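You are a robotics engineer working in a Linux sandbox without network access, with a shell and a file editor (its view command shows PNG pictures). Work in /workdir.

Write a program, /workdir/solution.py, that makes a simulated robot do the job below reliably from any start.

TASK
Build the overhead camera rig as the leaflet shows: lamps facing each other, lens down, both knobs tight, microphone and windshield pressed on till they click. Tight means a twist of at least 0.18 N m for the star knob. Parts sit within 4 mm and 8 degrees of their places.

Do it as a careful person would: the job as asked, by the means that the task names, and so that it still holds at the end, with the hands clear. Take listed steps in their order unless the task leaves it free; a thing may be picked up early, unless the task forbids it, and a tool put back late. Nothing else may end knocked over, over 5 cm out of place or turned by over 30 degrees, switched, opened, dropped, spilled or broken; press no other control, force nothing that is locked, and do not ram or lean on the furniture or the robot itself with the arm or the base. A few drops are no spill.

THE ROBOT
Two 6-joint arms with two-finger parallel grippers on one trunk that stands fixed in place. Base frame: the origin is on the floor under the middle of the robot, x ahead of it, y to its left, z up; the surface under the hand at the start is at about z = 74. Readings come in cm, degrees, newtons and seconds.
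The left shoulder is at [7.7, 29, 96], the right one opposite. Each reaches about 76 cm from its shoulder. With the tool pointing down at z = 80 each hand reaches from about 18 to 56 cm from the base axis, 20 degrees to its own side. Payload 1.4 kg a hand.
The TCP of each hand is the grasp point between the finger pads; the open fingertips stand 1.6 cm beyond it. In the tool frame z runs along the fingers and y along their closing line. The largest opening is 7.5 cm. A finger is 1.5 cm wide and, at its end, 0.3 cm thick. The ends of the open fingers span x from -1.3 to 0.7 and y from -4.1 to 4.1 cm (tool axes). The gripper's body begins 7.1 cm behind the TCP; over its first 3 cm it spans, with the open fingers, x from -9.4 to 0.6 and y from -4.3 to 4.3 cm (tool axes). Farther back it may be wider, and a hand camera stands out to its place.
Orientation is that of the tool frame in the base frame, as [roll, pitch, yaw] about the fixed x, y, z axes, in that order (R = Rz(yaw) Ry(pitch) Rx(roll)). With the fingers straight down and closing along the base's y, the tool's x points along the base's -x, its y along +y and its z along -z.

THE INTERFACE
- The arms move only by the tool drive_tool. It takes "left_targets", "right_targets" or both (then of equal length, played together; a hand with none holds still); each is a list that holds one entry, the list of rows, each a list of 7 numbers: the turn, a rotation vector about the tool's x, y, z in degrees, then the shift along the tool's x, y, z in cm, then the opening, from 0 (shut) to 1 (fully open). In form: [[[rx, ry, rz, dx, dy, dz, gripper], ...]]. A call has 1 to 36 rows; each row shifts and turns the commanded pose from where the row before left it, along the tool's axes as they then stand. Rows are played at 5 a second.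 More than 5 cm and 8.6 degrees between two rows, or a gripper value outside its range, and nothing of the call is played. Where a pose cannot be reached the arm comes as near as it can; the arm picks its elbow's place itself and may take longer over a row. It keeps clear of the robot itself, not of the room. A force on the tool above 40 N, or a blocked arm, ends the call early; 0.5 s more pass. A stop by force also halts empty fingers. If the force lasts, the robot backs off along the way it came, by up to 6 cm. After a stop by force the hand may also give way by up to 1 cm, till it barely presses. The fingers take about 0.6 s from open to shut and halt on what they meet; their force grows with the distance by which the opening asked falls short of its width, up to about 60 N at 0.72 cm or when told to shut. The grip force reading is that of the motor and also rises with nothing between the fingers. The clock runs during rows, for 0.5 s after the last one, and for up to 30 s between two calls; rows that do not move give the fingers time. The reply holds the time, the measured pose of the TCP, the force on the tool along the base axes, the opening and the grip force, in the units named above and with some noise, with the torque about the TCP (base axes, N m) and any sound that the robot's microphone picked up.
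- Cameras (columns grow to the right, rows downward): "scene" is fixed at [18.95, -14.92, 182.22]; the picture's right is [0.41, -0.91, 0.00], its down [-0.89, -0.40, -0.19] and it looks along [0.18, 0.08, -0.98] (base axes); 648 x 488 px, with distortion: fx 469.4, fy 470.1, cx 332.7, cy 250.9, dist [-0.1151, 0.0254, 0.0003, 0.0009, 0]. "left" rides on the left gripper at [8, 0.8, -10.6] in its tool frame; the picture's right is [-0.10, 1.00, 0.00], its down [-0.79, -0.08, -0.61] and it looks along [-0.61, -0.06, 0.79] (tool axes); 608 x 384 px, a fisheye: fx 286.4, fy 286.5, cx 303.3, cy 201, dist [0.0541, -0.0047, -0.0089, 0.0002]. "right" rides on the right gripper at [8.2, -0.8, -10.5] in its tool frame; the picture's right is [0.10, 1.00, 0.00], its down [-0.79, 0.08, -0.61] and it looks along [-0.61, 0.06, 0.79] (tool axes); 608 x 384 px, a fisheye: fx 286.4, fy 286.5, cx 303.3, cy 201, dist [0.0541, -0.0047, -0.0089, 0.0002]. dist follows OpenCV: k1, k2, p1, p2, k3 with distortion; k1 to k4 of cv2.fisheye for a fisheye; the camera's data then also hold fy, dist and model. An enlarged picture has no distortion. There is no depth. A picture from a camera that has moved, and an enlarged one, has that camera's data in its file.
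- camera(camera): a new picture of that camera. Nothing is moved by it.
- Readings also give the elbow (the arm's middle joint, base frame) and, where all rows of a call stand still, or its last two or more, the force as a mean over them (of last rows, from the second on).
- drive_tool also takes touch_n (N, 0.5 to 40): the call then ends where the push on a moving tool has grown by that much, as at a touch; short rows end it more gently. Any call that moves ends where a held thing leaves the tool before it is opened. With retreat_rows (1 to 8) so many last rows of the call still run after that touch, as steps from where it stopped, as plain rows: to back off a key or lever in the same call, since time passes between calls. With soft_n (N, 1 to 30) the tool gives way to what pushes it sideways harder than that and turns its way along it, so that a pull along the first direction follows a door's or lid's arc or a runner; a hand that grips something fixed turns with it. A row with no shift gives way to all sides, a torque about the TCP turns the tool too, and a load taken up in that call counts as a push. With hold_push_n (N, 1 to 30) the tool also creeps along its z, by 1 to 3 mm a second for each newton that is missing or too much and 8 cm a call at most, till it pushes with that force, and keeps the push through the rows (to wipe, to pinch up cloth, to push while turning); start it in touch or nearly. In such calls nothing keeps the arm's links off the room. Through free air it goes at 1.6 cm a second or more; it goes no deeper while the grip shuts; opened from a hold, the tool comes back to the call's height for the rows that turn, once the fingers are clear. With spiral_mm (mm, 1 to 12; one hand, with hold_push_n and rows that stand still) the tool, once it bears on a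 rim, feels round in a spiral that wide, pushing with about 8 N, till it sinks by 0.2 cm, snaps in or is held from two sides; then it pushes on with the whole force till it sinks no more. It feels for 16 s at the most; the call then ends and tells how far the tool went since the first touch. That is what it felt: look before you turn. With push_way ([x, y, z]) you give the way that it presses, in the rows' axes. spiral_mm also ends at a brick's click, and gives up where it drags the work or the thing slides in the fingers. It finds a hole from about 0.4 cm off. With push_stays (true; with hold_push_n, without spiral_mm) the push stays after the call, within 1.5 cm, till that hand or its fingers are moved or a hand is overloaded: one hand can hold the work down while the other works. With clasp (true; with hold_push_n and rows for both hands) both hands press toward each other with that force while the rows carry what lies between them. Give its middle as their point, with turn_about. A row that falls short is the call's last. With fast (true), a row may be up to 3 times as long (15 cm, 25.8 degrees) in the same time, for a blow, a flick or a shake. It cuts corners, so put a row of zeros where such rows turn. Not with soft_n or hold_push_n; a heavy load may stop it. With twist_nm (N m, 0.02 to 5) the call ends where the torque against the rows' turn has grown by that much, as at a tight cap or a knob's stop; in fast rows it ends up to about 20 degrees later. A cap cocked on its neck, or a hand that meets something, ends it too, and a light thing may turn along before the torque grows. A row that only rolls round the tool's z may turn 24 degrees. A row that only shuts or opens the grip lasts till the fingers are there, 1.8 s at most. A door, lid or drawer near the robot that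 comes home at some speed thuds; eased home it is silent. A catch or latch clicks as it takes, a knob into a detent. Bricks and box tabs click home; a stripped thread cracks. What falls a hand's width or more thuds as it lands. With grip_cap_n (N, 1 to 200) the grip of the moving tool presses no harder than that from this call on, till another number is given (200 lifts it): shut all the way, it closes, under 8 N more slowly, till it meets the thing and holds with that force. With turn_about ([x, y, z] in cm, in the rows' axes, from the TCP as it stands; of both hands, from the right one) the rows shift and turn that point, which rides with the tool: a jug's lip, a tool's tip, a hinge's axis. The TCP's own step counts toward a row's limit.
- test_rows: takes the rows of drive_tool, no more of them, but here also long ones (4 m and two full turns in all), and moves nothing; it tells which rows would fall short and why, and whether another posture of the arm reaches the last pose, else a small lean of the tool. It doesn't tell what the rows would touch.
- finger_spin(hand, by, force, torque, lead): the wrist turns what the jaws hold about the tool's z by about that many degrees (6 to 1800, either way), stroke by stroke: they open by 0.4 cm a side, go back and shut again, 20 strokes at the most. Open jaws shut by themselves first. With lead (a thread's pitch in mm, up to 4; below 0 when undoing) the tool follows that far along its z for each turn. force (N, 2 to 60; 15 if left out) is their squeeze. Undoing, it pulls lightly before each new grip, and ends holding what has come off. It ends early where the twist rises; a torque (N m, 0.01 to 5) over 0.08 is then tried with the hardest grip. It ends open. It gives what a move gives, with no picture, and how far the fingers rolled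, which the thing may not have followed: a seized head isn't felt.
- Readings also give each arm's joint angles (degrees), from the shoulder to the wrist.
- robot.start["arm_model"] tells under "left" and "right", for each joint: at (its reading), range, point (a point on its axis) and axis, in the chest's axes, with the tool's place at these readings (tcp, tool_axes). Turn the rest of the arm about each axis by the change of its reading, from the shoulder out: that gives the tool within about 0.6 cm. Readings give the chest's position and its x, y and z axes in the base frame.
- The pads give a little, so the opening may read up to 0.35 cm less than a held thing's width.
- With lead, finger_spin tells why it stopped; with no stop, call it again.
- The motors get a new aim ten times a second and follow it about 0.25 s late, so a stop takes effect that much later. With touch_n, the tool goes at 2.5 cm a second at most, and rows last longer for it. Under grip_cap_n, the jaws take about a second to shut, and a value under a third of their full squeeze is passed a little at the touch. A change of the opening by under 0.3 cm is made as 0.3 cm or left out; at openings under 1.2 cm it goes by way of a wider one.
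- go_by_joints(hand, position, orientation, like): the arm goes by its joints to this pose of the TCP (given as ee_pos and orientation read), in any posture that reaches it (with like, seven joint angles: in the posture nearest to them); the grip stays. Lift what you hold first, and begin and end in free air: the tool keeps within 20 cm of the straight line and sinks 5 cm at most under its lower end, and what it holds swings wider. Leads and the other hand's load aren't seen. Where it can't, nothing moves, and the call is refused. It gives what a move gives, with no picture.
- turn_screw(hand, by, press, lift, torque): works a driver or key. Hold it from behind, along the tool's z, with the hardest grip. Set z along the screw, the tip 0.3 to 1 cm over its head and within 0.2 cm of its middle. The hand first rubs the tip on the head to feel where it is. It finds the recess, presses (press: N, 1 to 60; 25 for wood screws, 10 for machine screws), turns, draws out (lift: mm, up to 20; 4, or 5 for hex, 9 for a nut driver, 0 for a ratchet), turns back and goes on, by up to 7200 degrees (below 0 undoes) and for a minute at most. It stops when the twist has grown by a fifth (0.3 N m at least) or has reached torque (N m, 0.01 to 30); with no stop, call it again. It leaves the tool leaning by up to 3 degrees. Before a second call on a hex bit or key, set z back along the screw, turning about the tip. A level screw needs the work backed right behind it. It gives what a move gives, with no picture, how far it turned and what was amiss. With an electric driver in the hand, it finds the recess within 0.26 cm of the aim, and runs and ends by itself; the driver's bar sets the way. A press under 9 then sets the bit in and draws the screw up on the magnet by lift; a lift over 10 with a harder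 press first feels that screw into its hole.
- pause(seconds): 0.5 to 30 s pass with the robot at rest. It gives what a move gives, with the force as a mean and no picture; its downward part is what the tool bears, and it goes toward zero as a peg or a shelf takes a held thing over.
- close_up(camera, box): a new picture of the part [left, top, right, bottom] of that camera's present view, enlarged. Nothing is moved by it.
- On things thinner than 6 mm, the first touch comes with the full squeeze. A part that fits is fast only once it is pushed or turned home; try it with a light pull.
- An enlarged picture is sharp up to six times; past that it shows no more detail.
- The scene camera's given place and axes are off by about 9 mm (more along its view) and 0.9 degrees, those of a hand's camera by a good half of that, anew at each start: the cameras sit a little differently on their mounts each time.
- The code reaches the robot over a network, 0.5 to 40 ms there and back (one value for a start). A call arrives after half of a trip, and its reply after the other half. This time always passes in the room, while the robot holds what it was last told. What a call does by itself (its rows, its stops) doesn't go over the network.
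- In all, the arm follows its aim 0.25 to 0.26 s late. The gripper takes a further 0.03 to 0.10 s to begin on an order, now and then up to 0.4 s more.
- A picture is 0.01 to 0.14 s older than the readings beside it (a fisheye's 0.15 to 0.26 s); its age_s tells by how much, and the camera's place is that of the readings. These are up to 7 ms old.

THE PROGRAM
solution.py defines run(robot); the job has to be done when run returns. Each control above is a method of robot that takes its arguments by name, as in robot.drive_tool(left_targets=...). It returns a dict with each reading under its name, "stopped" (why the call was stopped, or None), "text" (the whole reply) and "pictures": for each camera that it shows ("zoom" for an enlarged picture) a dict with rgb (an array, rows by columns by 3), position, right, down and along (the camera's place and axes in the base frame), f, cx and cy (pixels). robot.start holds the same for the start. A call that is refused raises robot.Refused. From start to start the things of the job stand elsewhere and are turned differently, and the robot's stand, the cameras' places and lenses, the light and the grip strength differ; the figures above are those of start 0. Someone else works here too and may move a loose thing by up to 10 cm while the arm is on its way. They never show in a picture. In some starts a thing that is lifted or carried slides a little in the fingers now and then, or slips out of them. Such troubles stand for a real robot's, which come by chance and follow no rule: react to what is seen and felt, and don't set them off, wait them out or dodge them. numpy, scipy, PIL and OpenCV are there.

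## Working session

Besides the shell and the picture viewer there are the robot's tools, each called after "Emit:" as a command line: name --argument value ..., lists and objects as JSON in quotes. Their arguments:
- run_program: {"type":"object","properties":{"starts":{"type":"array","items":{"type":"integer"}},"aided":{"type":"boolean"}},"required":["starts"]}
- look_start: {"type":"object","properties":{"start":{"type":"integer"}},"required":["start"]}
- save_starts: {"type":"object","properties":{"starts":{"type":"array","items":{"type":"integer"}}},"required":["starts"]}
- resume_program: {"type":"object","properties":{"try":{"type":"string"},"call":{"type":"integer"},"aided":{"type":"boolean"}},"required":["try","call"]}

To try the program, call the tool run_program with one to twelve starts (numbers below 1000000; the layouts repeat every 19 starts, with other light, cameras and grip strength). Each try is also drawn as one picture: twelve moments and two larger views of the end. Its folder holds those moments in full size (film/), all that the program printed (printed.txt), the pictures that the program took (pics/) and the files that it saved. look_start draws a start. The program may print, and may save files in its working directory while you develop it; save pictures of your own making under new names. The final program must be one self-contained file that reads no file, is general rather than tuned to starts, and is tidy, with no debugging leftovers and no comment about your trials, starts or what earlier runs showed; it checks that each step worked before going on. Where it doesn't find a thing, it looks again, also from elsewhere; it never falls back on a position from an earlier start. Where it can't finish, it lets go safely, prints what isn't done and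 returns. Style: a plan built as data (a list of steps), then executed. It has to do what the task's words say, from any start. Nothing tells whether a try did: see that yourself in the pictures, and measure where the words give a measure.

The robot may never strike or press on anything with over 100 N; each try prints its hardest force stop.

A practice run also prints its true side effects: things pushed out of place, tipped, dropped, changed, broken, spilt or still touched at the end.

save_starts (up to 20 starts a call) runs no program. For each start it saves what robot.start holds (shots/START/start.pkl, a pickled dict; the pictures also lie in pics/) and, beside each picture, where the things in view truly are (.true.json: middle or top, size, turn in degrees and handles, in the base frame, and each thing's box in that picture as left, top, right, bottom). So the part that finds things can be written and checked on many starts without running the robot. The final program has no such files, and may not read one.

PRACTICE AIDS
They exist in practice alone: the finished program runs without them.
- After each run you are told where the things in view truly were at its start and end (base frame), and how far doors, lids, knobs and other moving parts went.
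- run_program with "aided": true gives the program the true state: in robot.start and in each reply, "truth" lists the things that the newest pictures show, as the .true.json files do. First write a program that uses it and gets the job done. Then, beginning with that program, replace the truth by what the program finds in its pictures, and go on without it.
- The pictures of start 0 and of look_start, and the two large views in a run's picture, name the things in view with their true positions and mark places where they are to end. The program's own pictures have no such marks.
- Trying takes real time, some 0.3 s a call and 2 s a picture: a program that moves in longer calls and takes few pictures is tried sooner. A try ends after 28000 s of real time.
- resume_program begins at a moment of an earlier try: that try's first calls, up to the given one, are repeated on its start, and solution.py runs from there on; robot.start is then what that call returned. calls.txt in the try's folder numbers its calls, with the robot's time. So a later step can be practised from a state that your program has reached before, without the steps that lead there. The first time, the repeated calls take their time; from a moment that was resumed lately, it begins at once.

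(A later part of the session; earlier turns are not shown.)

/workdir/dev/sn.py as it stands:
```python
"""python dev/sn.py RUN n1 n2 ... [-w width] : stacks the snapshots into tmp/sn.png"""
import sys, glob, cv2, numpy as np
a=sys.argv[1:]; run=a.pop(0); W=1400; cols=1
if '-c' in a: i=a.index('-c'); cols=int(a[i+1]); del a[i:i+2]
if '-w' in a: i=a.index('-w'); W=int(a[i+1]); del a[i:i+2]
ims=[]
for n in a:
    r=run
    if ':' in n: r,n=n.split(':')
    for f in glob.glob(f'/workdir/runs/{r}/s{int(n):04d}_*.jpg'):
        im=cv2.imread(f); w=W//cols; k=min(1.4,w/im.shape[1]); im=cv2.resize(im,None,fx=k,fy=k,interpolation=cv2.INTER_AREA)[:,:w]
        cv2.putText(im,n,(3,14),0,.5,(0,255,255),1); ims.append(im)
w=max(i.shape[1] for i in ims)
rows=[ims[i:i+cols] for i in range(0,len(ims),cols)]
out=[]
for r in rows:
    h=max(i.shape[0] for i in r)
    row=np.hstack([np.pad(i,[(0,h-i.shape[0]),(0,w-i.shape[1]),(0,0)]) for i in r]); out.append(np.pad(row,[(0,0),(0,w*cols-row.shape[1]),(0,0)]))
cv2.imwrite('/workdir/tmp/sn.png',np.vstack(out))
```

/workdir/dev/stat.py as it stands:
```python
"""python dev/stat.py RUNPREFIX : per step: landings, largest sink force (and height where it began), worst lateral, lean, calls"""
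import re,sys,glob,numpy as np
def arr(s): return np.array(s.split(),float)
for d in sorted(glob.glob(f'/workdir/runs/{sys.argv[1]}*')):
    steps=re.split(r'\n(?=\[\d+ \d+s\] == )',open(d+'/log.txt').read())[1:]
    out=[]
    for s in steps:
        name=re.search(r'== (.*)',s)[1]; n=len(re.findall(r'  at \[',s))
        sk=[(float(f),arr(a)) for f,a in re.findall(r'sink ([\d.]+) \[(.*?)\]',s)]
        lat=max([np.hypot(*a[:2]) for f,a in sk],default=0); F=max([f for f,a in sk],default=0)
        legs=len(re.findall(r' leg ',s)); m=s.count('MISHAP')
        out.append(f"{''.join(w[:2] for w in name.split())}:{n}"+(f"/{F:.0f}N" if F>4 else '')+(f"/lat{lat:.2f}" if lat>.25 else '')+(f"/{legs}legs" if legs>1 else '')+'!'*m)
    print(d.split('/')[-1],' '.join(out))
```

Emit:
run_program --starts '[114,115,117,118,120,121,122,123,124,126,128,131]'

```text
start 114: the program ran to its end; ended at 1290 s after 977 calls; force stops 0; side effects: none; picture: runs/029_start114/film.png
truly, at the start (base frame, cm): square post middle [57.0, 11.4, 83.0], turned -84.0 degrees; video lamp middle [32.7, 11.2, 78.0], turned 32.0 degrees; orange filter middle [48.1, -40.7, 77.5], turned -82.0 degrees; square post middle [57.7, 4.8, 83.0], turned -84.0 degrees; video lamp middle [56.9, -16.0, 78.0], turned 56.0 degrees; blue filter middle [47.2, -34.2, 77.5], turned -82.0 degrees; cross bar middle [23.4, -6.0, 74.5], turned -83.0 degrees; camera cradle middle [25.1, -43.1, 75.2], turned 150.0 degrees; little camera middle [23.2, 28.0, 75.9], turned -18.0 degrees; star knob middle [41.3, 12.7, 75.0], turned 179.0 degrees; star knob middle [56.0, -3.4, 75.0], turned 31.0 degrees; microphone middle [55.0, -40.6, 75.1], turned -25.0 degrees; windshield middle [25.3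, -28.1, 75.5], turned -116.0 degrees; rig base middle [41.5, -11.0, 76.7], turned -90.0 degrees; filter block middle [47.8, -37.4, 75.1], turned -82.0 degrees; post block middle [57.4, 8.1, 75.4], turned -84.0 degrees
truly, at the end (base frame, cm): square post middle [43.3, 2.0, 84.0], turned -91.0 degrees; video lamp middle [35.9, 1.0, 79.6], turned -1.0 degrees; orange filter middle [35.9, 0.2, 82.6], turned -1.0 degrees; square post middle [43.3, -24.0, 84.0], turned -1.0 degrees; video lamp middle [35.9, -23.0, 79.6], turned -180.0 degrees; blue filter middle [35.9, -22.2, 82.7], turned 0.0 degrees; cross bar middle [43.3, -11.0, 91.1], turned -90.0 degrees; camera cradle middle [43.3, -11.0, 91.8], turned 90.0 degrees; little camera middle [43.3, -11.0, 92.9], turned -90.0 degrees; star knob middle [43.3, 2.0, 92.6], turned 126.0 degrees; star knob middle [43.3, -24.0, 92.6], turned -2.0 degrees; microphone middle [48.1, -18.0, 78.6], turned 147.0 degrees; windshield middle [48.1, -18.0, 81.3], turned 166.0 degrees; white candle middle [48.0, 45.8, 78.7], turned -90.0 degrees; filter block middle [47.6, -37.4, 75.1], turned -82.0 degrees; red candle middle [48.0, 49.4, 78.7], turned -90.0 degrees
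The rig is built.

start 115: the program ran to its end; ended at 1309 s after 982 calls; force stops 0; side effects: none; picture: runs/029_start115/film.png
truly, at the start (base frame, cm): square post middle [46.8, 28.6, 83.0], turned -80.0 degrees; video lamp middle [30.0, 10.1, 78.0], turned 59.0 degrees; orange filter middle [52.2, -36.5, 77.5], turned -99.0 degrees; square post middle [48.0, 22.1, 83.0], turned -80.0 degrees; video lamp middle [35.8, -33.8, 78.0], turned 171.0 degrees; blue filter middle [53.3, -30.0, 77.5], turned -99.0 degrees; cross bar middle [28.8, -11.7, 74.5], turned 107.0 degrees; camera cradle middle [62.0, -26.1, 75.2], turned -170.0 degrees; little camera middle [60.5, 16.8, 75.9], turned 9.0 degrees; star knob middle [32.8, 25.3, 75.0], turned 110.0 degrees; star knob middle [35.7, 31.7, 75.0], turned -144.0 degrees; microphone middle [28.7, -34.7, 75.1], turned 74.0 degrees; windshield middle [42.6, -36.6, 75.5], turned -9.0 degrees; rig base middle [46.5, -6.0, 76.7], turned -90.0 degrees; post block middle [47.4, 25.3, 75.4], turned -80.0 degrees; filter block middle [52.9, -33.2, 75.1], turned -99.0 degrees
truly, at the end (base frame, cm): square post middle [48.3, 7.0, 84.0], turned -92.0 degrees; video lamp middle [40.9, 6.0, 79.6], turned 0.0 degrees; orange filter middle [40.9, 5.2, 82.6], turned -179.0 degrees; square post middle [48.3, -19.0, 84.0], turned -1.0 degrees; video lamp middle [40.9, -18.0, 79.6], turned -179.0 degrees; blue filter middle [40.9, -17.2, 82.6], turned 180.0 degrees; cross bar middle [48.2, -6.1, 91.1], turned -90.0 degrees; camera cradle middle [48.2, -6.1, 91.8], turned -90.0 degrees; little camera middle [48.2, -6.1, 92.9], turned -89.0 degrees; star knob middle [48.3, -19.0, 92.6], turned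 82.0 degrees; star knob middle [48.3, 7.0, 92.6], turned -95.0 degrees; microphone middle [53.1, -13.0, 78.6], turned -110.0 degrees; windshield middle [53.1, -13.0, 81.3], turned -102.0 degrees; post block middle [47.1, 24.9, 75.4], turned -81.0 degrees; filter block middle [52.8, -33.2, 75.1], turned -100.0 degrees; white candle middle [53.0, 50.8, 78.7], turned -90.0 degrees
microphone: the fingers missed the microphone
The rig is built.

start 117: the program ran to its end; ended at 1101 s after 1048 calls; force stops 0; side effects: rig knob r on the floor; picture: runs/029_start117/film.png
truly, at the start (base frame, cm): square post middle [60.2, 26.3, 83.0], turned -111.0 degrees; video lamp middle [40.0, 25.1, 78.0], turned -140.0 degrees; orange filter middle [56.5, -29.3, 77.5], turned -72.0 degrees; square post middle [57.9, 20.2, 83.0], turned -111.0 degrees; video lamp middle [35.8, -33.3, 78.0], turned 31.0 degrees; blue filter middle [54.5, -23.0, 77.5], turned -72.0 degrees; cross bar middle [30.7, -3.3, 74.5], turned -88.0 degrees; camera cradle middle [38.9, -25.7, 75.2], turned -169.0 degrees; little camera middle [54.9, 36.0, 75.9], turned 44.0 degrees; star knob middle [30.2, 28.4, 75.0], turned -80.0 degrees; star knob middle [47.1, 26.9, 75.0], turned -112.0 degrees; microphone middle [59.5, -10.8, 75.1], turned 148.0 degrees; windshield middle [56.6, -39.6, 75.5], turned -92.0 degrees; rig base middle [46.5, -1.0, 76.7], turned -90.0 degrees; post block middle [59.1, 23.3, 75.4], turned -111.0 degrees; filter block middle [55.7, -26.1, 75.1], turned -72.0 degrees
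truly, at the end (base frame, cm): square post middle [48.3, 12.1, 84.0], turned -90.0 degrees; video lamp middle [40.9, 11.0, 79.6], turned 0.0 degrees; orange filter middle [40.9, 10.2, 82.6], turned 0.0 degrees; square post middle [48.3, -14.0, 84.0], turned -180.0 degrees; video lamp middle [40.9, -13.0, 79.6], turned -179.0 degrees; blue filter middle [40.9, -12.2, 82.6], turned 0.0 degrees; cross bar middle [48.3, -1.0, 91.1], turned -90.0 degrees; camera cradle middle [38.9, -25.7, 75.2], turned -169.0 degrees; little camera middle [54.9, 36.0, 75.9], turned 44.0 degrees; star knob middle [30.2, 28.4, 75.0], turned -80.0 degrees; star knob middle [-77.3, 52.4, 1.0], turned -58.0 degrees; microphone middle [53.1, -8.0, 78.6], turned 140.0 degrees; windshield middle [53.1, -8.0, 81.3], turned -135.0 degrees; filter block middle [55.6, -26.1, 75.1], turned -71.0 degrees; white candle middle [53.0, 55.8, 78.7], turned -90.0 degrees; post block middle [58.6, 23.4, 75.4], turned -112.0 degrees
right knob: the star knob does not go into its seat
right knob: the star knob cannot be put there as it is held
right knob: the star knob cannot be put there as it is held
right knob: the star knob cannot be put there as it is held
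right knob: the star knob cannot be put there as it is held
right knob: the star knob cannot be put there as it is held
right knob: the star knob cannot be put there as it is held
right knob: the star knob cannot be put there as it is held
Not done: right knob, left knob, cradle, camera

start 118: the program ran to its end; ended at 1188 s after 896 calls; force stops 0; side effects: none; picture: runs/029_start118/film.png
truly, at the start (base frame, cm): square post middle [41.7, 22.3, 83.0], turned -94.0 degrees; video lamp middle [56.6, 3.5, 78.0], turned 111.0 degrees; orange filter middle [38.7, -35.3, 77.5], turned -86.0 degrees; square post middle [41.2, 15.7, 83.0], turned -94.0 degrees; video lamp middle [23.4, -33.5, 78.0], turned 137.0 degrees; blue filter middle [38.3, -28.7, 77.5], turned -86.0 degrees; cross bar middle [27.2, 10.4, 74.5], turned 88.0 degrees; camera cradle middle [56.4, -35.0, 75.2], turned -20.0 degrees; little camera middle [53.1, 20.7, 75.9], turned -87.0 degrees; star knob middle [24.7, 35.8, 75.0], turned -148.0 degrees; star knob middle [54.8, 11.1, 75.0], turned 33.0 degrees; microphone middle [43.0, -46.2, 75.1], turned -18.0 degrees; windshield middle [38.7, -52.9, 75.5], turned 2.0 degrees; post block middle [41.4, 19.0, 75.4], turned -94.0 degrees; filter block middle [38.6, -32.0, 75.1], turned -86.0 degrees; rig base middle [41.5, -6.0, 76.7], turned -90.0 degrees
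truly, at the end (base frame, cm): square post middle [43.3, 7.0, 84.0], turned -91.0 degrees; video lamp middle [35.9, 6.0, 79.6], turned 0.0 degrees; orange filter middle [35.9, 5.2, 82.6], turned 1.0 degrees; square post middle [43.3, -19.0, 84.0], turned -92.0 degrees; video lamp middle [35.9, -18.0, 79.6], turned -180.0 degrees; blue filter middle [35.9, -17.2, 82.6], turned 1.0 degrees; cross bar middle [43.3, -6.0, 91.1], turned 90.0 degrees; camera cradle middle [43.2, -6.0, 91.8], turned 90.0 degrees; little camera middle [43.2, -6.1, 92.9], turned -90.0 degrees; star knob middle [43.3, 7.0, 92.6], turned 92.0 degrees; star knob middle [43.3, -19.0, 92.6], turned -78.0 degrees; microphone middle [48.1, -13.0, 78.6], turned 146.0 degrees; windshield middle [48.1, -13.0, 81.3], turned -113.0 degrees; filter block middle [38.2, -32.0, 75.1], turned -86.0 degrees; post block middle [41.3, 19.0, 75.4], turned -94.0 degrees; white candle middle [48.0, 50.8, 78.7], turned -90.0 degrees
The rig is built.

start 120: the program ran to its end; ended at 1433 s after 1042 calls; force stops 0; side effects: none; picture: runs/029_start120/film.png
truly, at the start (base frame, cm): square post middle [54.9, 15.1, 83.0], turned -106.0 degrees; video lamp middle [33.7, 6.9, 78.0], turned 51.0 degrees; orange filter middle [53.2, -44.1, 77.5], turned -98.0 degrees; square post middle [53.2, 8.8, 83.0], turned -106.0 degrees; video lamp middle [34.1, -37.3, 78.0], turned -128.0 degrees; blue filter middle [54.2, -37.6, 77.5], turned -98.0 degrees; cross bar middle [32.7, -16.8, 74.5], turned -86.0 degrees; camera cradle middle [34.3, -49.3, 75.2], turned 127.0 degrees; little camera middle [41.3, 28.1, 75.9], turned -75.0 degrees; star knob middle [31.0, 14.5, 75.0], turned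 35.0 degrees; star knob middle [40.5, 5.5, 75.0], turned -168.0 degrees; microphone middle [52.5, -55.0, 75.1], turned 34.0 degrees; windshield middle [43.0, -36.6, 75.5], turned -96.0 degrees; post block middle [54.1, 11.9, 75.4], turned -106.0 degrees; rig base middle [46.5, -16.0, 76.7], turned -90.0 degrees; white candle middle [53.0, 40.8, 78.7], turned -90.0 degrees
truly, at the end (base frame, cm): square post middle [48.3, -3.0, 84.0], turned -92.0 degrees; video lamp middle [40.9, -4.0, 79.6], turned 0.0 degrees; orange filter middle [40.9, -4.8, 82.6], turned 0.0 degrees; square post middle [48.3, -29.0, 84.0], turned 179.0 degrees; video lamp middle [40.9, -28.0, 79.6], turned -180.0 degrees; blue filter middle [40.9, -27.2, 82.6], turned 180.0 degrees; cross bar middle [48.3, -16.1, 91.1], turned 90.0 degrees; camera cradle middle [48.3, -16.0, 91.8], turned 91.0 degrees; little camera middle [48.2, -16.1, 92.9], turned -88.0 degrees; star knob middle [48.3, -3.0, 92.6], turned -33.0 degrees; star knob middle [48.3, -29.0, 92.6], turned 173.0 degrees; microphone middle [53.1, -23.0, 78.6], turned 126.0 degrees; windshield middle [53.1, -23.0, 81.3], turned -113.0 degrees; white candle middle [53.0, 40.8, 78.7], turned -90.0 degrees; red candle middle [53.0, 44.4, 78.7], turned -90.0 degrees; red candle middle [53.0, 48.0, 78.7], turned -90.0 degrees
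windshield: the windshield is no longer where it was
The rig is built.

start 121: the program ran to its end; ended at 1300 s after 950 calls; force stops 1, the hardest at 47 N; side effects: none; picture: runs/029_start121/film.png
truly, at the start (base frame, cm): square post middle [51.3, 17.9, 83.0], turned -99.0 degrees; video lamp middle [39.0, 20.7, 78.0], turned -152.0 degrees; orange filter middle [50.0, -38.9, 77.5], turned -90.0 degrees; square post middle [50.3, 11.4, 83.0], turned -99.0 degrees; video lamp middle [59.1, -14.4, 78.0], turned -99.0 degrees; blue filter middle [49.9, -32.3, 77.5], turned -90.0 degrees; cross bar middle [25.5, -9.8, 74.5], turned -100.0 degrees; camera cradle middle [25.1, -34.8, 75.2], turned 122.0 degrees; little camera middle [27.7, 29.0, 75.9], turned -168.0 degrees; star knob middle [50.2, 26.4, 75.0], turned -58.0 degrees; star knob middle [59.8, 3.6, 75.0], turned -135.0 degrees; microphone middle [33.9, -34.0, 75.1], turned -167.0 degrees; windshield middle [35.7, -43.3, 75.5], turned 105.0 degrees; rig base middle [41.5, -11.0, 76.7], turned -90.0 degrees; post block middle [50.8, 14.6, 75.4], turned -99.0 degrees; filter block middle [50.1, -35.6, 75.1], turned -90.0 degrees
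truly, at the end (base frame, cm): square post middle [43.3, 2.0, 84.0], turned -91.0 degrees; video lamp middle [35.9, 1.0, 79.6], turned 0.0 degrees; orange filter middle [35.9, 0.2, 82.8], turned 1.0 degrees; square post middle [43.3, -24.0, 84.0], turned -91.0 degrees; video lamp middle [35.9, -23.0, 79.6], turned -179.0 degrees; blue filter middle [35.9, -22.2, 82.6], turned -180.0 degrees; cross bar middle [43.4, -11.0, 91.1], turned 90.0 degrees; camera cradle middle [43.4, -10.9, 91.8], turned 90.0 degrees; little camera middle [43.5, -10.9, 92.9], turned 90.0 degrees; star knob middle [43.3, 2.0, 92.6], turned -45.0 degrees; star knob middle [43.3, -24.0, 92.6], turned 160.0 degrees; microphone middle [48.1, -18.0, 78.6], turned 116.0 degrees; windshield middle [48.1, -18.0, 81.3], turned 121.0 degrees; white candle middle [48.0, 45.8, 78.7], turned -90.0 degrees; red candle middle [48.0, 49.4, 78.7], turned -90.0 degrees; filter block middle [49.9, -35.6, 75.1], turned -89.0 degrees
orange filter: the orange filter is no longer where it was
cross bar: the arm was stopped: stopped in row 4 (right hand): the force on the tool passed its limit at 47 N (the readings are from after the stop); the commanded pose is now the measured one
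The rig is built.

start 122: the program ran to its end; ended at 1575 s after 1183 calls; force stops 0; side effects: none; picture: runs/029_start122/film.png
truly, at the start (base frame, cm): square post middle [48.2, 22.4, 83.0], turned -80.0 degrees; video lamp middle [34.0, 10.3, 78.0], turned 3.0 degrees; orange filter middle [49.3, -42.8, 77.5], turned -97.0 degrees; square post middle [49.3, 15.9, 83.0], turned -80.0 degrees; video lamp middle [56.8, -36.2, 78.0], turned -74.0 degrees; blue filter middle [50.1, -36.3, 77.5], turned -97.0 degrees; cross bar middle [30.7, -13.9, 74.5], turned 86.0 degrees; camera cradle middle [40.7, -34.7, 75.2], turned -133.0 degrees; little camera middle [73.0, 16.8, 75.9], turned 51.0 degrees; star knob middle [34.6, 36.1, 75.0], turned -85.0 degrees; star knob middle [38.1, 20.8, 75.0], turned 3.0 degrees; windshield middle [41.1, -49.2, 75.5], turned 62.0 degrees; post block middle [48.8, 19.2, 75.4], turned -80.0 degrees; rig base middle [46.5, -11.0, 76.7], turned -90.0 degrees; filter block middle [49.8, -39.6, 75.1], turned -97.0 degrees; white candle middle [53.0, 45.8, 78.7], turned -90.0 degrees
truly, at the end (base frame, cm): square post middle [48.3, 2.0, 84.0], turned -91.0 degrees; video lamp middle [40.9, 1.0, 79.6], turned 1.0 degrees; orange filter middle [40.9, 0.2, 82.6], turned -178.0 degrees; square post middle [48.3, -24.0, 84.0], turned -1.0 degrees; video lamp middle [40.9, -23.0, 79.6], turned -179.0 degrees; blue filter middle [40.9, -22.2, 82.7], turned 0.0 degrees; cross bar middle [48.4, -11.0, 91.1], turned -90.0 degrees; camera cradle middle [48.4, -10.9, 91.8], turned -90.0 degrees; little camera middle [48.4, -10.9, 92.9], turned -90.0 degrees; star knob middle [48.3, 2.0, 92.6], turned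 146.0 degrees; star knob middle [48.3, -24.0, 92.6], turned -51.0 degrees; microphone middle [53.1, -18.0, 78.6], turned 128.0 degrees; windshield middle [53.1, -18.0, 81.3], turned 120.0 degrees; filter block middle [49.3, -39.4, 75.1], turned -98.0 degrees; white candle middle [53.0, 45.8, 78.7], turned -90.0 degrees; post block middle [48.6, 19.0, 75.4], turned -81.0 degrees
camera: the camera does not go home
camera: the camera does not go into its seat
The rig is built.

start 123: the program ran to its end; ended at 1006 s after 626 calls; force stops 0; side effects: none; picture: runs/029_start123/film.png
truly, at the start (base frame, cm): square post middle [45.4, 33.5, 83.0], turned -97.0 degrees; video lamp middle [37.1, 42.4, 78.0], turned 86.0 degrees; orange filter middle [39.7, -28.7, 77.5], turned -124.0 degrees; square post middle [44.5, 27.0, 83.0], turned -97.0 degrees; video lamp middle [61.6, 0.1, 78.0], turned -11.0 degrees; blue filter middle [43.3, -23.2, 77.5], turned -124.0 degrees; cross bar middle [30.1, 15.7, 74.5], turned -89.0 degrees; camera cradle middle [30.7, -40.4, 75.2], turned -142.0 degrees; little camera middle [53.6, 29.1, 75.9], turned 81.0 degrees; star knob middle [62.2, 10.7, 75.0], turned 121.0 degrees; star knob middle [31.2, 35.2, 75.0], turned 8.0 degrees; microphone middle [30.8, -24.8, 75.1], turned 142.0 degrees; windshield middle [61.9, -8.7, 75.5], turned 176.0 degrees; rig base middle [46.5, -1.0, 76.7], turned -90.0 degrees; cork candle holder middle [35.0, 71.5, 75.4], turned -90.0 degrees; filter block middle [41.6, -26.0, 75.1], turned -124.0 degrees
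truly, at the end (base frame, cm): square post middle [45.4, 33.5, 83.0], turned -97.0 degrees; video lamp middle [40.9, -13.0, 79.6], turned 179.0 degrees; orange filter middle [39.7, -28.7, 77.5], turned -124.0 degrees; square post middle [44.5, 27.0, 83.0], turned -97.0 degrees; video lamp middle [67.7, -32.8, 75.6], turned 161.0 degrees; blue filter middle [43.3, -23.2, 77.5], turned -124.0 degrees; cross bar middle [30.1, 15.7, 74.5], turned -89.0 degrees; camera cradle middle [30.7, -40.4, 75.2], turned -142.0 degrees; little camera middle [53.6, 29.1, 75.9], turned 81.0 degrees; star knob middle [62.2, 10.7, 75.0], turned 121.0 degrees; star knob middle [31.2, 35.2, 75.0], turned 8.0 degrees; microphone middle [53.1, -8.0, 78.6], turned -120.0 degrees; windshield middle [53.1, -8.0, 81.3], turned -14.0 degrees; filter block middle [41.6, -26.0, 75.1], turned -124.0 degrees; post block middle [44.9, 30.2, 75.4], turned -97.0 degrees; white candle middle [53.0, 55.8, 78.7], turned -90.0 degrees
windshield: the windshield is no longer where it was
right lamp: the arm was stopped: stopped in row 7 (right hand): the held thing left the tool; the commanded pose is now the measured one
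left lamp: the left lamp is out of reach
left lamp: the left lamp is out of reach
left lamp: the lamp is no longer where it was
left lamp: the left lamp is out of reach
left lamp: the lamp is no longer where it was
left lamp: the lamp is no longer where it was
left lamp: the left lamp is out of reach
left lamp: the lamp is no longer where it was
Not done: left lamp, blue filter, orange filter, right post, left post, cross bar, right knob, left knob, cradle, camera

start 124: the program ran to its end; ended at 1091 s after 1132 calls; force stops 0; side effects: rig knob l on the floor; picture: runs/029_start124/film.png
truly, at the start (base frame, cm): square post middle [52.2, 23.6, 83.0], turned -102.0 degrees; video lamp middle [34.8, 33.6, 78.0], turned -102.0 degrees; orange filter middle [53.3, -40.6, 77.5], turned -84.0 degrees; square post middle [50.9, 17.1, 83.0], turned -102.0 degrees; video lamp middle [41.1, -38.0, 78.0], turned -169.0 degrees; blue filter middle [52.6, -34.0, 77.5], turned -84.0 degrees; cross bar middle [29.1, -20.9, 74.5], turned -90.0 degrees; camera cradle middle [41.4, -47.9, 75.2], turned -163.0 degrees; little camera middle [29.9, 21.6, 75.9], turned 156.0 degrees; star knob middle [31.9, 2.4, 75.0], turned 177.0 degrees; star knob middle [38.4, 13.4, 75.0], turned -111.0 degrees; microphone middle [62.0, -42.4, 75.1], turned 160.0 degrees; windshield middle [34.3, -39.8, 75.5], turned 173.0 degrees; post block middle [51.6, 20.3, 75.4], turned -102.0 degrees; rig base middle [46.5, -11.0, 76.7], turned -90.0 degrees; filter block middle [53.1, -37.3, 75.1], turned -84.0 degrees
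truly, at the end (base frame, cm): square post middle [48.2, 2.0, 84.0], turned -90.0 degrees; video lamp middle [40.9, 1.0, 79.6], turned 0.0 degrees; orange filter middle [40.9, 0.2, 82.6], turned 0.0 degrees; square post middle [42.3, -23.2, 86.6], turned -94.0 degrees; video lamp middle [40.4, -23.0, 79.8], turned -180.0 degrees; blue filter middle [40.0, -22.1, 82.8], turned 0.0 degrees; cross bar middle [43.6, -10.1, 92.3], turned 70.0 degrees; camera cradle middle [41.4, -47.9, 75.2], turned -163.0 degrees; little camera middle [29.9, 21.6, 75.9], turned 156.0 degrees; star knob middle [-30.2, -54.3, 1.3], turned -59.0 degrees; star knob middle [38.4, 13.4, 75.0], turned -111.0 degrees; microphone middle [53.1, -18.0, 78.6], turned 147.0 degrees; windshield middle [53.1, -18.0, 81.3], turned 105.0 degrees; white candle middle [53.0, 45.8, 78.7], turned -90.0 degrees; filter block middle [52.7, -37.3, 75.1], turned -83.0 degrees; red candle middle [53.0, 49.4, 78.7], turned -90.0 degrees
right knob: the star knob does not go into its seat
right knob: the star knob cannot be put there as it is held
right knob: the star knob cannot be put there as it is held
right knob: the star knob cannot be put there as it is held
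right knob: the star knob cannot be put there as it is held
right knob: the star knob cannot be put there as it is held
right knob: the star knob cannot be put there as it is held
right knob: the star knob cannot be put there as it is held
Not done: right knob, left knob, cradle, camera

start 126: the program ran to its end; ended at 1471 s after 1127 calls; force stops 0; side effects: none; picture: runs/029_start126/film.png
truly, at the start (base frame, cm): square post middle [44.1, 19.7, 83.0], turned -67.0 degrees; video lamp middle [30.2, 7.2, 78.0], turned -55.0 degrees; orange filter middle [50.9, -42.6, 77.5], turned -101.0 degrees; square post middle [46.6, 13.6, 83.0], turned -67.0 degrees; video lamp middle [34.7, -51.0, 78.0], turned -58.0 degrees; blue filter middle [52.2, -36.1, 77.5], turned -101.0 degrees; cross bar middle [27.5, -18.9, 74.5], turned -88.0 degrees; camera cradle middle [41.1, -37.4, 75.2], turned 71.0 degrees; little camera middle [50.5, 27.7, 75.9], turned -91.0 degrees; star knob middle [31.8, 14.4, 75.0], turned 105.0 degrees; star knob middle [32.3, 21.8, 75.0], turned 130.0 degrees; microphone middle [27.6, -41.6, 75.1], turned -166.0 degrees; windshield middle [63.5, -25.4, 75.5], turned -113.0 degrees; cork candle holder middle [35.0, 61.5, 75.4], turned -90.0 degrees; cork candle holder middle [43.0, 61.5, 75.4], turned -90.0 degrees; white candle middle [53.0, 45.8, 78.7], turned -90.0 degrees
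truly, at the end (base frame, cm): square post middle [48.3, 2.0, 84.0], turned -91.0 degrees; video lamp middle [40.9, 1.0, 79.6], turned 0.0 degrees; orange filter middle [40.9, 0.2, 82.6], turned 0.0 degrees; square post middle [48.3, -24.0, 84.0], turned -91.0 degrees; video lamp middle [40.9, -22.9, 79.6], turned -180.0 degrees; blue filter middle [40.9, -22.1, 82.6], turned -180.0 degrees; cross bar middle [48.2, -10.9, 91.1], turned 90.0 degrees; camera cradle middle [48.3, -10.9, 91.8], turned 89.0 degrees; little camera middle [48.3, -11.0, 92.9], turned -91.0 degrees; star knob middle [48.3, -24.0, 92.6], turned 63.0 degrees; star knob middle [48.3, 2.0, 92.6], turned 161.0 degrees; microphone middle [53.1, -18.0, 78.6], turned 108.0 degrees; windshield middle [53.1, -18.0, 81.3], turned 114.0 degrees; white candle middle [53.0, 45.8, 78.7], turned -90.0 degrees; filter block middle [51.6, -39.3, 75.1], turned -102.0 degrees; post block middle [45.0, 16.6, 75.4], turned -68.0 degrees
left post: the post does not go home
The rig is built.

start 128: the program ran to its end; ended at 1342 s after 1279 calls; force stops 1, the hardest at 59 N; side effects: none; picture: runs/029_start128/film.png
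truly, at the start (base frame, cm): square post middle [59.6, 18.2, 83.0], turned -104.0 degrees; video lamp middle [35.4, 10.6, 78.0], turned -110.0 degrees; orange filter middle [59.4, -36.8, 77.5], turned -91.0 degrees; square post middle [58.1, 11.7, 83.0], turned -104.0 degrees; video lamp middle [32.2, -32.8, 78.0], turned 35.0 degrees; blue filter middle [59.6, -30.2, 77.5], turned -91.0 degrees; cross bar middle [25.2, -4.9, 74.5], turned -95.0 degrees; camera cradle middle [34.8, -53.1, 75.2], turned 127.0 degrees; little camera middle [42.9, 27.0, 75.9], turned 174.0 degrees; star knob middle [28.7, 18.1, 75.0], turned 5.0 degrees; star knob middle [63.6, 26.8, 75.0], turned 104.0 degrees; microphone middle [48.8, -33.1, 75.1], turned -155.0 degrees; windshield middle [32.9, -40.6, 75.5], turned -85.0 degrees; rig base middle [41.5, -11.0, 76.7], turned -90.0 degrees; cork candle holder middle [30.0, 61.5, 75.4], turned -90.0 degrees; white candle middle [48.0, 45.8, 78.7], turned -90.0 degrees
truly, at the end (base frame, cm): square post middle [45.7, 9.3, 84.0], turned -121.0 degrees; video lamp middle [38.8, 12.4, 79.6], turned -32.0 degrees; orange filter middle [38.4, 11.7, 82.7], turned -32.0 degrees; square post middle [31.6, -11.7, 83.5], turned 75.0 degrees; video lamp middle [21.4, -5.2, 77.0], turned -31.0 degrees; blue filter middle [19.3, -2.9, 76.6], turned 144.0 degrees; cross bar middle [40.1, -2.2, 90.8], turned 63.0 degrees; camera cradle middle [34.8, -53.1, 75.2], turned 127.0 degrees; little camera middle [42.9, 27.0, 75.9], turned 174.0 degrees; star knob middle [28.7, 18.1, 75.0], turned 5.0 degrees; star knob middle [46.7, -45.9, 75.0], turned 30.0 degrees; microphone middle [39.3, -10.2, 78.6], turned -125.0 degrees; windshield middle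 [39.3, -10.2, 81.3], turned -152.0 degrees; white candle middle [48.0, 45.8, 78.7], turned -90.0 degrees; red candle middle [48.0, 49.4, 78.7], turned -90.0 degrees; red candle middle [48.0, 53.0, 78.7], turned -90.0 degrees
right knob: the star knob is no longer where it was
right knob: the star knob does not go into its seat
right knob: the seat of the star knob is not where it was
right knob: the seat of the star knob is not where it was
right knob: the fingers missed the star knob
right knob: the seat of the star knob is not where it was
right knob: the seat of the star knob is not where it was
right knob: the seat of the star knob is not where it was
Not done: right knob, left knob, cradle, camera

start 131: the program ran to its end; ended at 2015 s after 1615 calls; force stops 0; side effects: none; picture: runs/029_start131/film.png
truly, at the start (base frame, cm): square post middle [55.5, 22.9, 83.0], turned -117.0 degrees; video lamp middle [38.1, 19.9, 78.0], turned -24.0 degrees; orange filter middle [55.5, -33.3, 77.5], turned -86.0 degrees; square post middle [52.5, 17.0, 83.0], turned -117.0 degrees; video lamp middle [77.3, -28.5, 78.0], turned -99.0 degrees; blue filter middle [55.0, -26.7, 77.5], turned -86.0 degrees; cross bar middle [35.5, -15.9, 74.5], turned 79.0 degrees; camera cradle middle [37.0, -39.3, 75.2], turned 32.0 degrees; little camera middle [60.2, 33.2, 75.9], turned -16.0 degrees; star knob middle [38.2, 11.8, 75.0], turned 101.0 degrees; star knob middle [66.0, -5.7, 75.0], turned -80.0 degrees; microphone middle [46.0, -31.8, 75.1], turned -40.0 degrees; windshield middle [66.2, -21.0, 75.5], turned -49.0 degrees; cork candle holder middle [40.0, 66.5, 75.4], turned -90.0 degrees; filter block middle [55.4, -30.0, 75.1],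 turned -86.0 degrees; white candle middle [58.0, 50.8, 78.7], turned -90.0 degrees
truly, at the end (base frame, cm): square post middle [53.3, 7.0, 84.0], turned -91.0 degrees; video lamp middle [45.9, 6.0, 79.6], turned 0.0 degrees; orange filter middle [45.9, 5.2, 82.6], turned 1.0 degrees; square post middle [53.3, -19.0, 84.0], turned -91.0 degrees; video lamp middle [45.9, -18.0, 79.6], turned 179.0 degrees; blue filter middle [45.9, -17.2, 82.8], turned -180.0 degrees; cross bar middle [53.2, -5.9, 91.1], turned -90.0 degrees; camera cradle middle [53.2, -6.0, 91.8], turned -90.0 degrees; little camera middle [53.2, -6.1, 92.9], turned -90.0 degrees; star knob middle [53.3, 7.0, 92.6], turned 39.0 degrees; star knob middle [53.3, -19.0, 92.6], turned -49.0 degrees; microphone middle [58.1, -13.0, 78.6], turned -157.0 degrees; windshield middle [58.1, -13.0, 81.3], turned -144.0 degrees; filter block middle [55.0, -30.0, 75.1], turned -82.0 degrees; post block middle [52.7, 18.2, 75.4], turned -116.0 degrees; white candle middle [58.0, 50.8, 78.7], turned -90.0 degrees
right post: the arm was stopped: stopped in row 7 (right hand): the held thing left the tool; the commanded pose is now the measured one
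right post: the post does not go into its seat
camera: the camera does not go home
The rig is built.
```

```bash
cd /workdir; python dev/stat.py 029; cat > dev/st <<'E'
#!/bin/bash
# dev/st RUN FROMCALL TOCALL [exclude]
awk -v a=$2 -v b=$3 '{n=substr($1,2)+0} n>=a&&n<=b' /workdir/runs/$1/log.txt | grep -v -E "score|trials|settle|lash|locate|checkpoint${4:+|$4}" | sed -E 's/^\[([0-9]+) [0-9]+s\] */\1 /; s/ +/ /g; s/\[ /[/g; s/ \]/]/g; s/([ \[-])0\./\1./g' | cut -c1-${W:-170}
E
chmod +x dev/st; for r in 117 124 128; do grep -E "== right knob|MISHAP|>>.*(thud|lean|limit)" runs/029_start$r/log.txt | cut -c1-150 | head -7; done
```

```text
029_start114 mi:2/18N/lat0.66/2legs wi:1/11N/lat0.34/2legs rila:1 lela:1/12N blfi:1 orfi:1 ripo:1/13N/lat0.36 lepo:3 crba:1 rikn:1 lekn:2 cr:1 ca:1/2legs
029_start115 mi:1/18N/lat0.36/2legs! wi:1/11N/2legs rila:1 lela:1 blfi:1 orfi:1/7N ripo:1 lepo:1 crba:4 rikn:1 lekn:2 cr:1 ca:1/5N
029_start117 mi:1/18N/lat0.30 wi:2/11N/2legs rila:1/12N lela:1 blfi:1/17N orfi:2/17N ripo:1 lepo:1 crba:1 rikn:40!!!!!!!!
029_start118 mi:1/18N/lat0.50/2legs wi:1/18N/lat0.34 rila:1 lela:1 blfi:1 orfi:2 ripo:1 lepo:1 crba:1 rikn:1/2legs lekn:1/2legs cr:1 ca:1
029_start120 mi:1/18N/lat0.39/2legs wi:1/18N/2legs! rila:2/12N lela:1/12N/lat0.27 blfi:3/7N orfi:1/17N/lat0.33 ripo:1 lepo:3/7N crba:7 rikn:1 lekn:2 cr:1 ca:1/5N/2legs
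029_start121 mi:2/18N/2legs wi:1/11N rila:1/12N lela:1/2legs blfi:1 orfi:2/17N! ripo:1 lepo:1 crba:3/2legs! rikn:1 lekn:1 cr:1/5N ca:1/5N/lat0.31
029_start122 mi:1/18N/lat0.31/2legs wi:1/18N/lat0.47 rila:1 lela:1 blfi:1 orfi:1/7N ripo:1/7N lepo:1 crba:1 rikn:4 lekn:2 cr:1 ca:14/6N/3legs!!
029_start123 mi:2/18N/lat0.35 wi:1/18N/lat0.40/2legs! rila:1/lat0.27/3legs! lela:0!!!!!!!!
029_start124 mi:2/11N/2legs wi:1/18N/lat0.40/2legs rila:1 lela:1/12N blfi:1 orfi:2/7N ripo:1 lepo:1 crba:1 rikn:40!!!!!!!!
029_start126 mi:1/18N/lat0.41/2legs wi:1/18N/lat0.30 rila:1/12N lela:1/12N blfi:1 orfi:2/7N ripo:1 lepo:4/10N/lat0.34! crba:1/8N rikn:1 lekn:6 cr:1/5N ca:1/5N/lat0.27
029_start128 mi:2/11N/lat0.27 wi:1/11N rila:1 lela:1/12N blfi:1/17N/lat0.36 orfi:4/17N/lat0.29 ripo:2 lepo:3 crba:1 rikn:40/5legs!!!!!!!!
029_start131 mi:2/11N/2legs wi:3/18N/2legs rila:1/2legs lela:2 blfi:1/22N/lat0.38 orfi:3 ripo:41/2legs!! lepo:2 crba:1/2legs rikn:2 lekn:3 cr:1 ca:2/6N!
[531 540s] == right knob
[941 970s] MISHAP the star knob does not go into its seat
[941 970s] MISHAP the star knob cannot be put there as it is held
[977 1013s] MISHAP the star knob cannot be put there as it is held
[977 1013s] MISHAP the star knob cannot be put there as it is held
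[1013 1055s] MISHAP the star knob cannot be put there as it is held
[1013 1055s] MISHAP the star knob cannot be put there as it is held
[545 544s] == right knob
[1012 949s] MISHAP the star knob does not go into its seat
[1014 952s] MISHAP the star knob cannot be put there as it is held
[1057 1001s] MISHAP the star knob cannot be put there as it is held
[1057 1001s] MISHAP the star knob cannot be put there as it is held
[1095 1043s] MISHAP the star knob cannot be put there as it is held
[1095 1043s] MISHAP the star knob cannot be put there as it is held
[527 525s] == right knob
[533 533s] MISHAP the star knob is no longer where it was
[919 887s] MISHAP the star knob does not go into its seat
[921 894s]    >> stopped in row 14 (right hand): the force on the tool passed its limit at 59 N (the readings are from after the stop); the commanded 
[978 966s] MISHAP the seat of the star knob is not where it was
[1035 1035s] MISHAP the seat of the star knob is not where it was
[1104 1118s] MISHAP the fingers missed the star knob
```

```bash
cd /workdir && dev/st 029_start117 531 640 | head -42; dev/st 029_start117 640 941 "measure|line up|lookout" | awk 'NR%3==0'; python dev/sn.py 029_start117 $(dev/st 029_start117 531 640 | grep measure | sed -n '3p;5p;7p' | cut -d' ' -f1) -c 1 -w 1700
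```

```text
531 measure cross bar [.92 .74 .78 .89] .9 moved [-.02 .01 -.17 -.2 .02 .01] left [.03 .01 -.07 -.03 -.16 -.22] right [.05 -.04 .01 -.01 -.02 .02]
531 seated [.07 .11 -.12 -.11 -.05 -.16]
531 == right knob
532 lookout left 559 1.22 1.0 24.34
535 measure star knob [.5 .83] .5 moved [.13 .31 . .04 .02 -.8] left [-. .04 .06 .12 -.04 .05]
537 measure star knob [.52 .82] .52 moved [. . . -.01 -. -.33] left [-.01 .03 .03 .09 -. .04]
537 leg left 5.81 width 3.2 lean 44.97 45.0 hold [-.28 . 1.91] via None
541 measure star knob [.62 .79] .62 moved [-.15 -.03 .02 .01 .01 -1.17] left [.05 -.02 .17 .14 -.24 -.19]
543 measure star knob [.68 .75] .68 moved [-.07 .01 .02 -.01 -.04 -59.65] left [-.06 -.04 .15 .05 -.11 -.04]
544 >> left hand out of reach, approached as far as the arm can: row 13 (row 13: joint 6 at its end (1 is at the shoulder); short by .2 cm and 4.0 degrees)
545 >> left hand out of reach, approached as far as the arm can: row 1 (row 1: joint 6 at its end (1 is at the shoulder); short by .3 cm and 4.0 degrees)
546 >> left hand out of reach, approached as far as the arm can: row 1 (row 1: joint 6 at its end (1 is at the shoulder); short by .3 cm and 4.0 degrees)
547 >> left hand out of reach, approached as far as the arm can: row 1 (row 1: joint 6 at its end (1 is at the shoulder); short by .4 cm and 4.0 degrees)
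548 shut 2.65 for 3.2
549 best pose 2.53
550 lookout right 141 1.16 1.0 28.16
555 measure star knob [.6 .76 .89 .81] .35 moved [.13 .03 -.56 1.02 11.43 1.92] left [.21 .12 .01 -.01 .06 .06] right [-.08 .07 .05 .25 .22 .19]
561 measure star knob [.61 .76 .83 .83] .39 moved [-.04 -.01 -. .81 .12 -.92] left [-.16 -.18 .03 .05 -.22 -.08] right [-.02 .04 .03 .05 .04 .1]
561 line up .9 [.01 -.01 1.7 .06 -.11 -.12] [.06 -.2 .13 .79 -.18 -1.]
566 measure star knob [.57 .74 .85 .81] .37 moved [-.96 .05 -.02 -.1 -1. -1.55] left [-.02 -.18 -.13 .18 -.08 -.11] right [-.03 .11 -.02 .17 .04 .07]
566 line up .6 [.06 .05 1.4 .1 -.04 -.13] [-1.07 -.14 .11 -.2 -1.18 -1.63]
572 measure star knob [.58 .82 .88 .82] .43 moved [-.02 .01 -.02 .98 -.36 .84] left [-.07 .16 .08 -.02 -.01 .09] right [-.05 -.11 .03 -.16 .08 .07]
572 line up .6 [-.01 .02 1.46 .45 -.09 .29] [.06 .23 -.04 .95 -.48 .87]
577 at [.16 -.17 1.34 -1.15 -.83 .18] [-5.4 8.5 1.9]
584 at [.2 -.25 1.4 -1.14 -1. .46] [.8 -.1 3.8]
592 at [.1 -.11 1.36 -.69 -1.05 .05] [1.2 .3 5.1]
599 at [.16 .1 1.37 -.72 -.94 .14] [4.1 -6.1 6.4]
609 measure star knob [.59 .81 .88 .83] .34 moved [.6 -.06 -.04 1.91 .39 -1.74] left [-.01 .06 .13 -.07 .07 .07] right [.04 -.01 .01 -.03 -.04 .02]
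609 line up .9 [-.04 .04 1.46 .27 -.02 .14] [.68 .07 -.1 1.86 .35 -1.75]
615 measure star knob [.65 .78 .87 .78] .36 moved [-.65 .09 .02 .69 -.34 1.54] left [-.08 .07 .05 -.09 -.06 .03] right [-.07 .05 -.01 .09 .13 .2]
615 line up .6 [.12 .05 1.33 -.04 -.22 .17] [-.33 .14 .06 .92 .38 1.63]
621 measure star knob [.59 .73 .88 .81] .39 moved [-.02 -. . -.23 -.33 1.03] left [.01 -.05 -.08 .08 .09 -.1] right [-.02 .01 .03 . .03 -.03]
621 line up .6 [-.13 .08 1.36 .31 .36 .03] [-.19 .05 .05 -.65 -.56 .94]
624 at [.01 -.07 1.39 -1.16 -.92 .05] [.6 -.4 5.7]
631 at [.03 .02 1.37 -.78 -.68 .25] [-2.6 2.4 4.6]
638 at [.01 .06 1.32 -1.06 -1.14 .24] [-.8 -.1 5.9]
675 at [.08 -.19 1.29 -1.2 -1.3 -.09] [1.5 -2.2 6.7]
711 at [-.2 .01 1.3 -1.14 -1.37 .16] [-1.2 2.1 1.9]
729 at [-.06 -.1 1.25 -.92 -.9 -.05] [.2 .1 3.2]
757 at [.18 .07 1.17 -.33 -1.04 .18] [-.8 .6 2.3]
793 at [.06 -.09 1.23 -.97 -.62 .14] [1.6 -3.4 5.2]
821 at [.12 .16 1.26 -.52 -.78 .07] [.7 -1.5 5.2]
835 at [.11 .12 1.26 -.81 -1.14 .52] [.6 -1.2 3.9]
864 at [-.15 .02 1.1 -.71 -1.11 -.06] [-.1 .2 2.7]
891 at [-.03 .03 1.04 -.57 -.96 -.01] [-4.8 8.6 .7]
919 at [-.17 -.02 1.15 -.28 -.35 .27] [. 1.2 2.1]
939 at [.22 -.07 1.1 -.79 -1.14 .28] [1.1 -2.7 4.8]
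941 best pose inf
941 best pose inf
```

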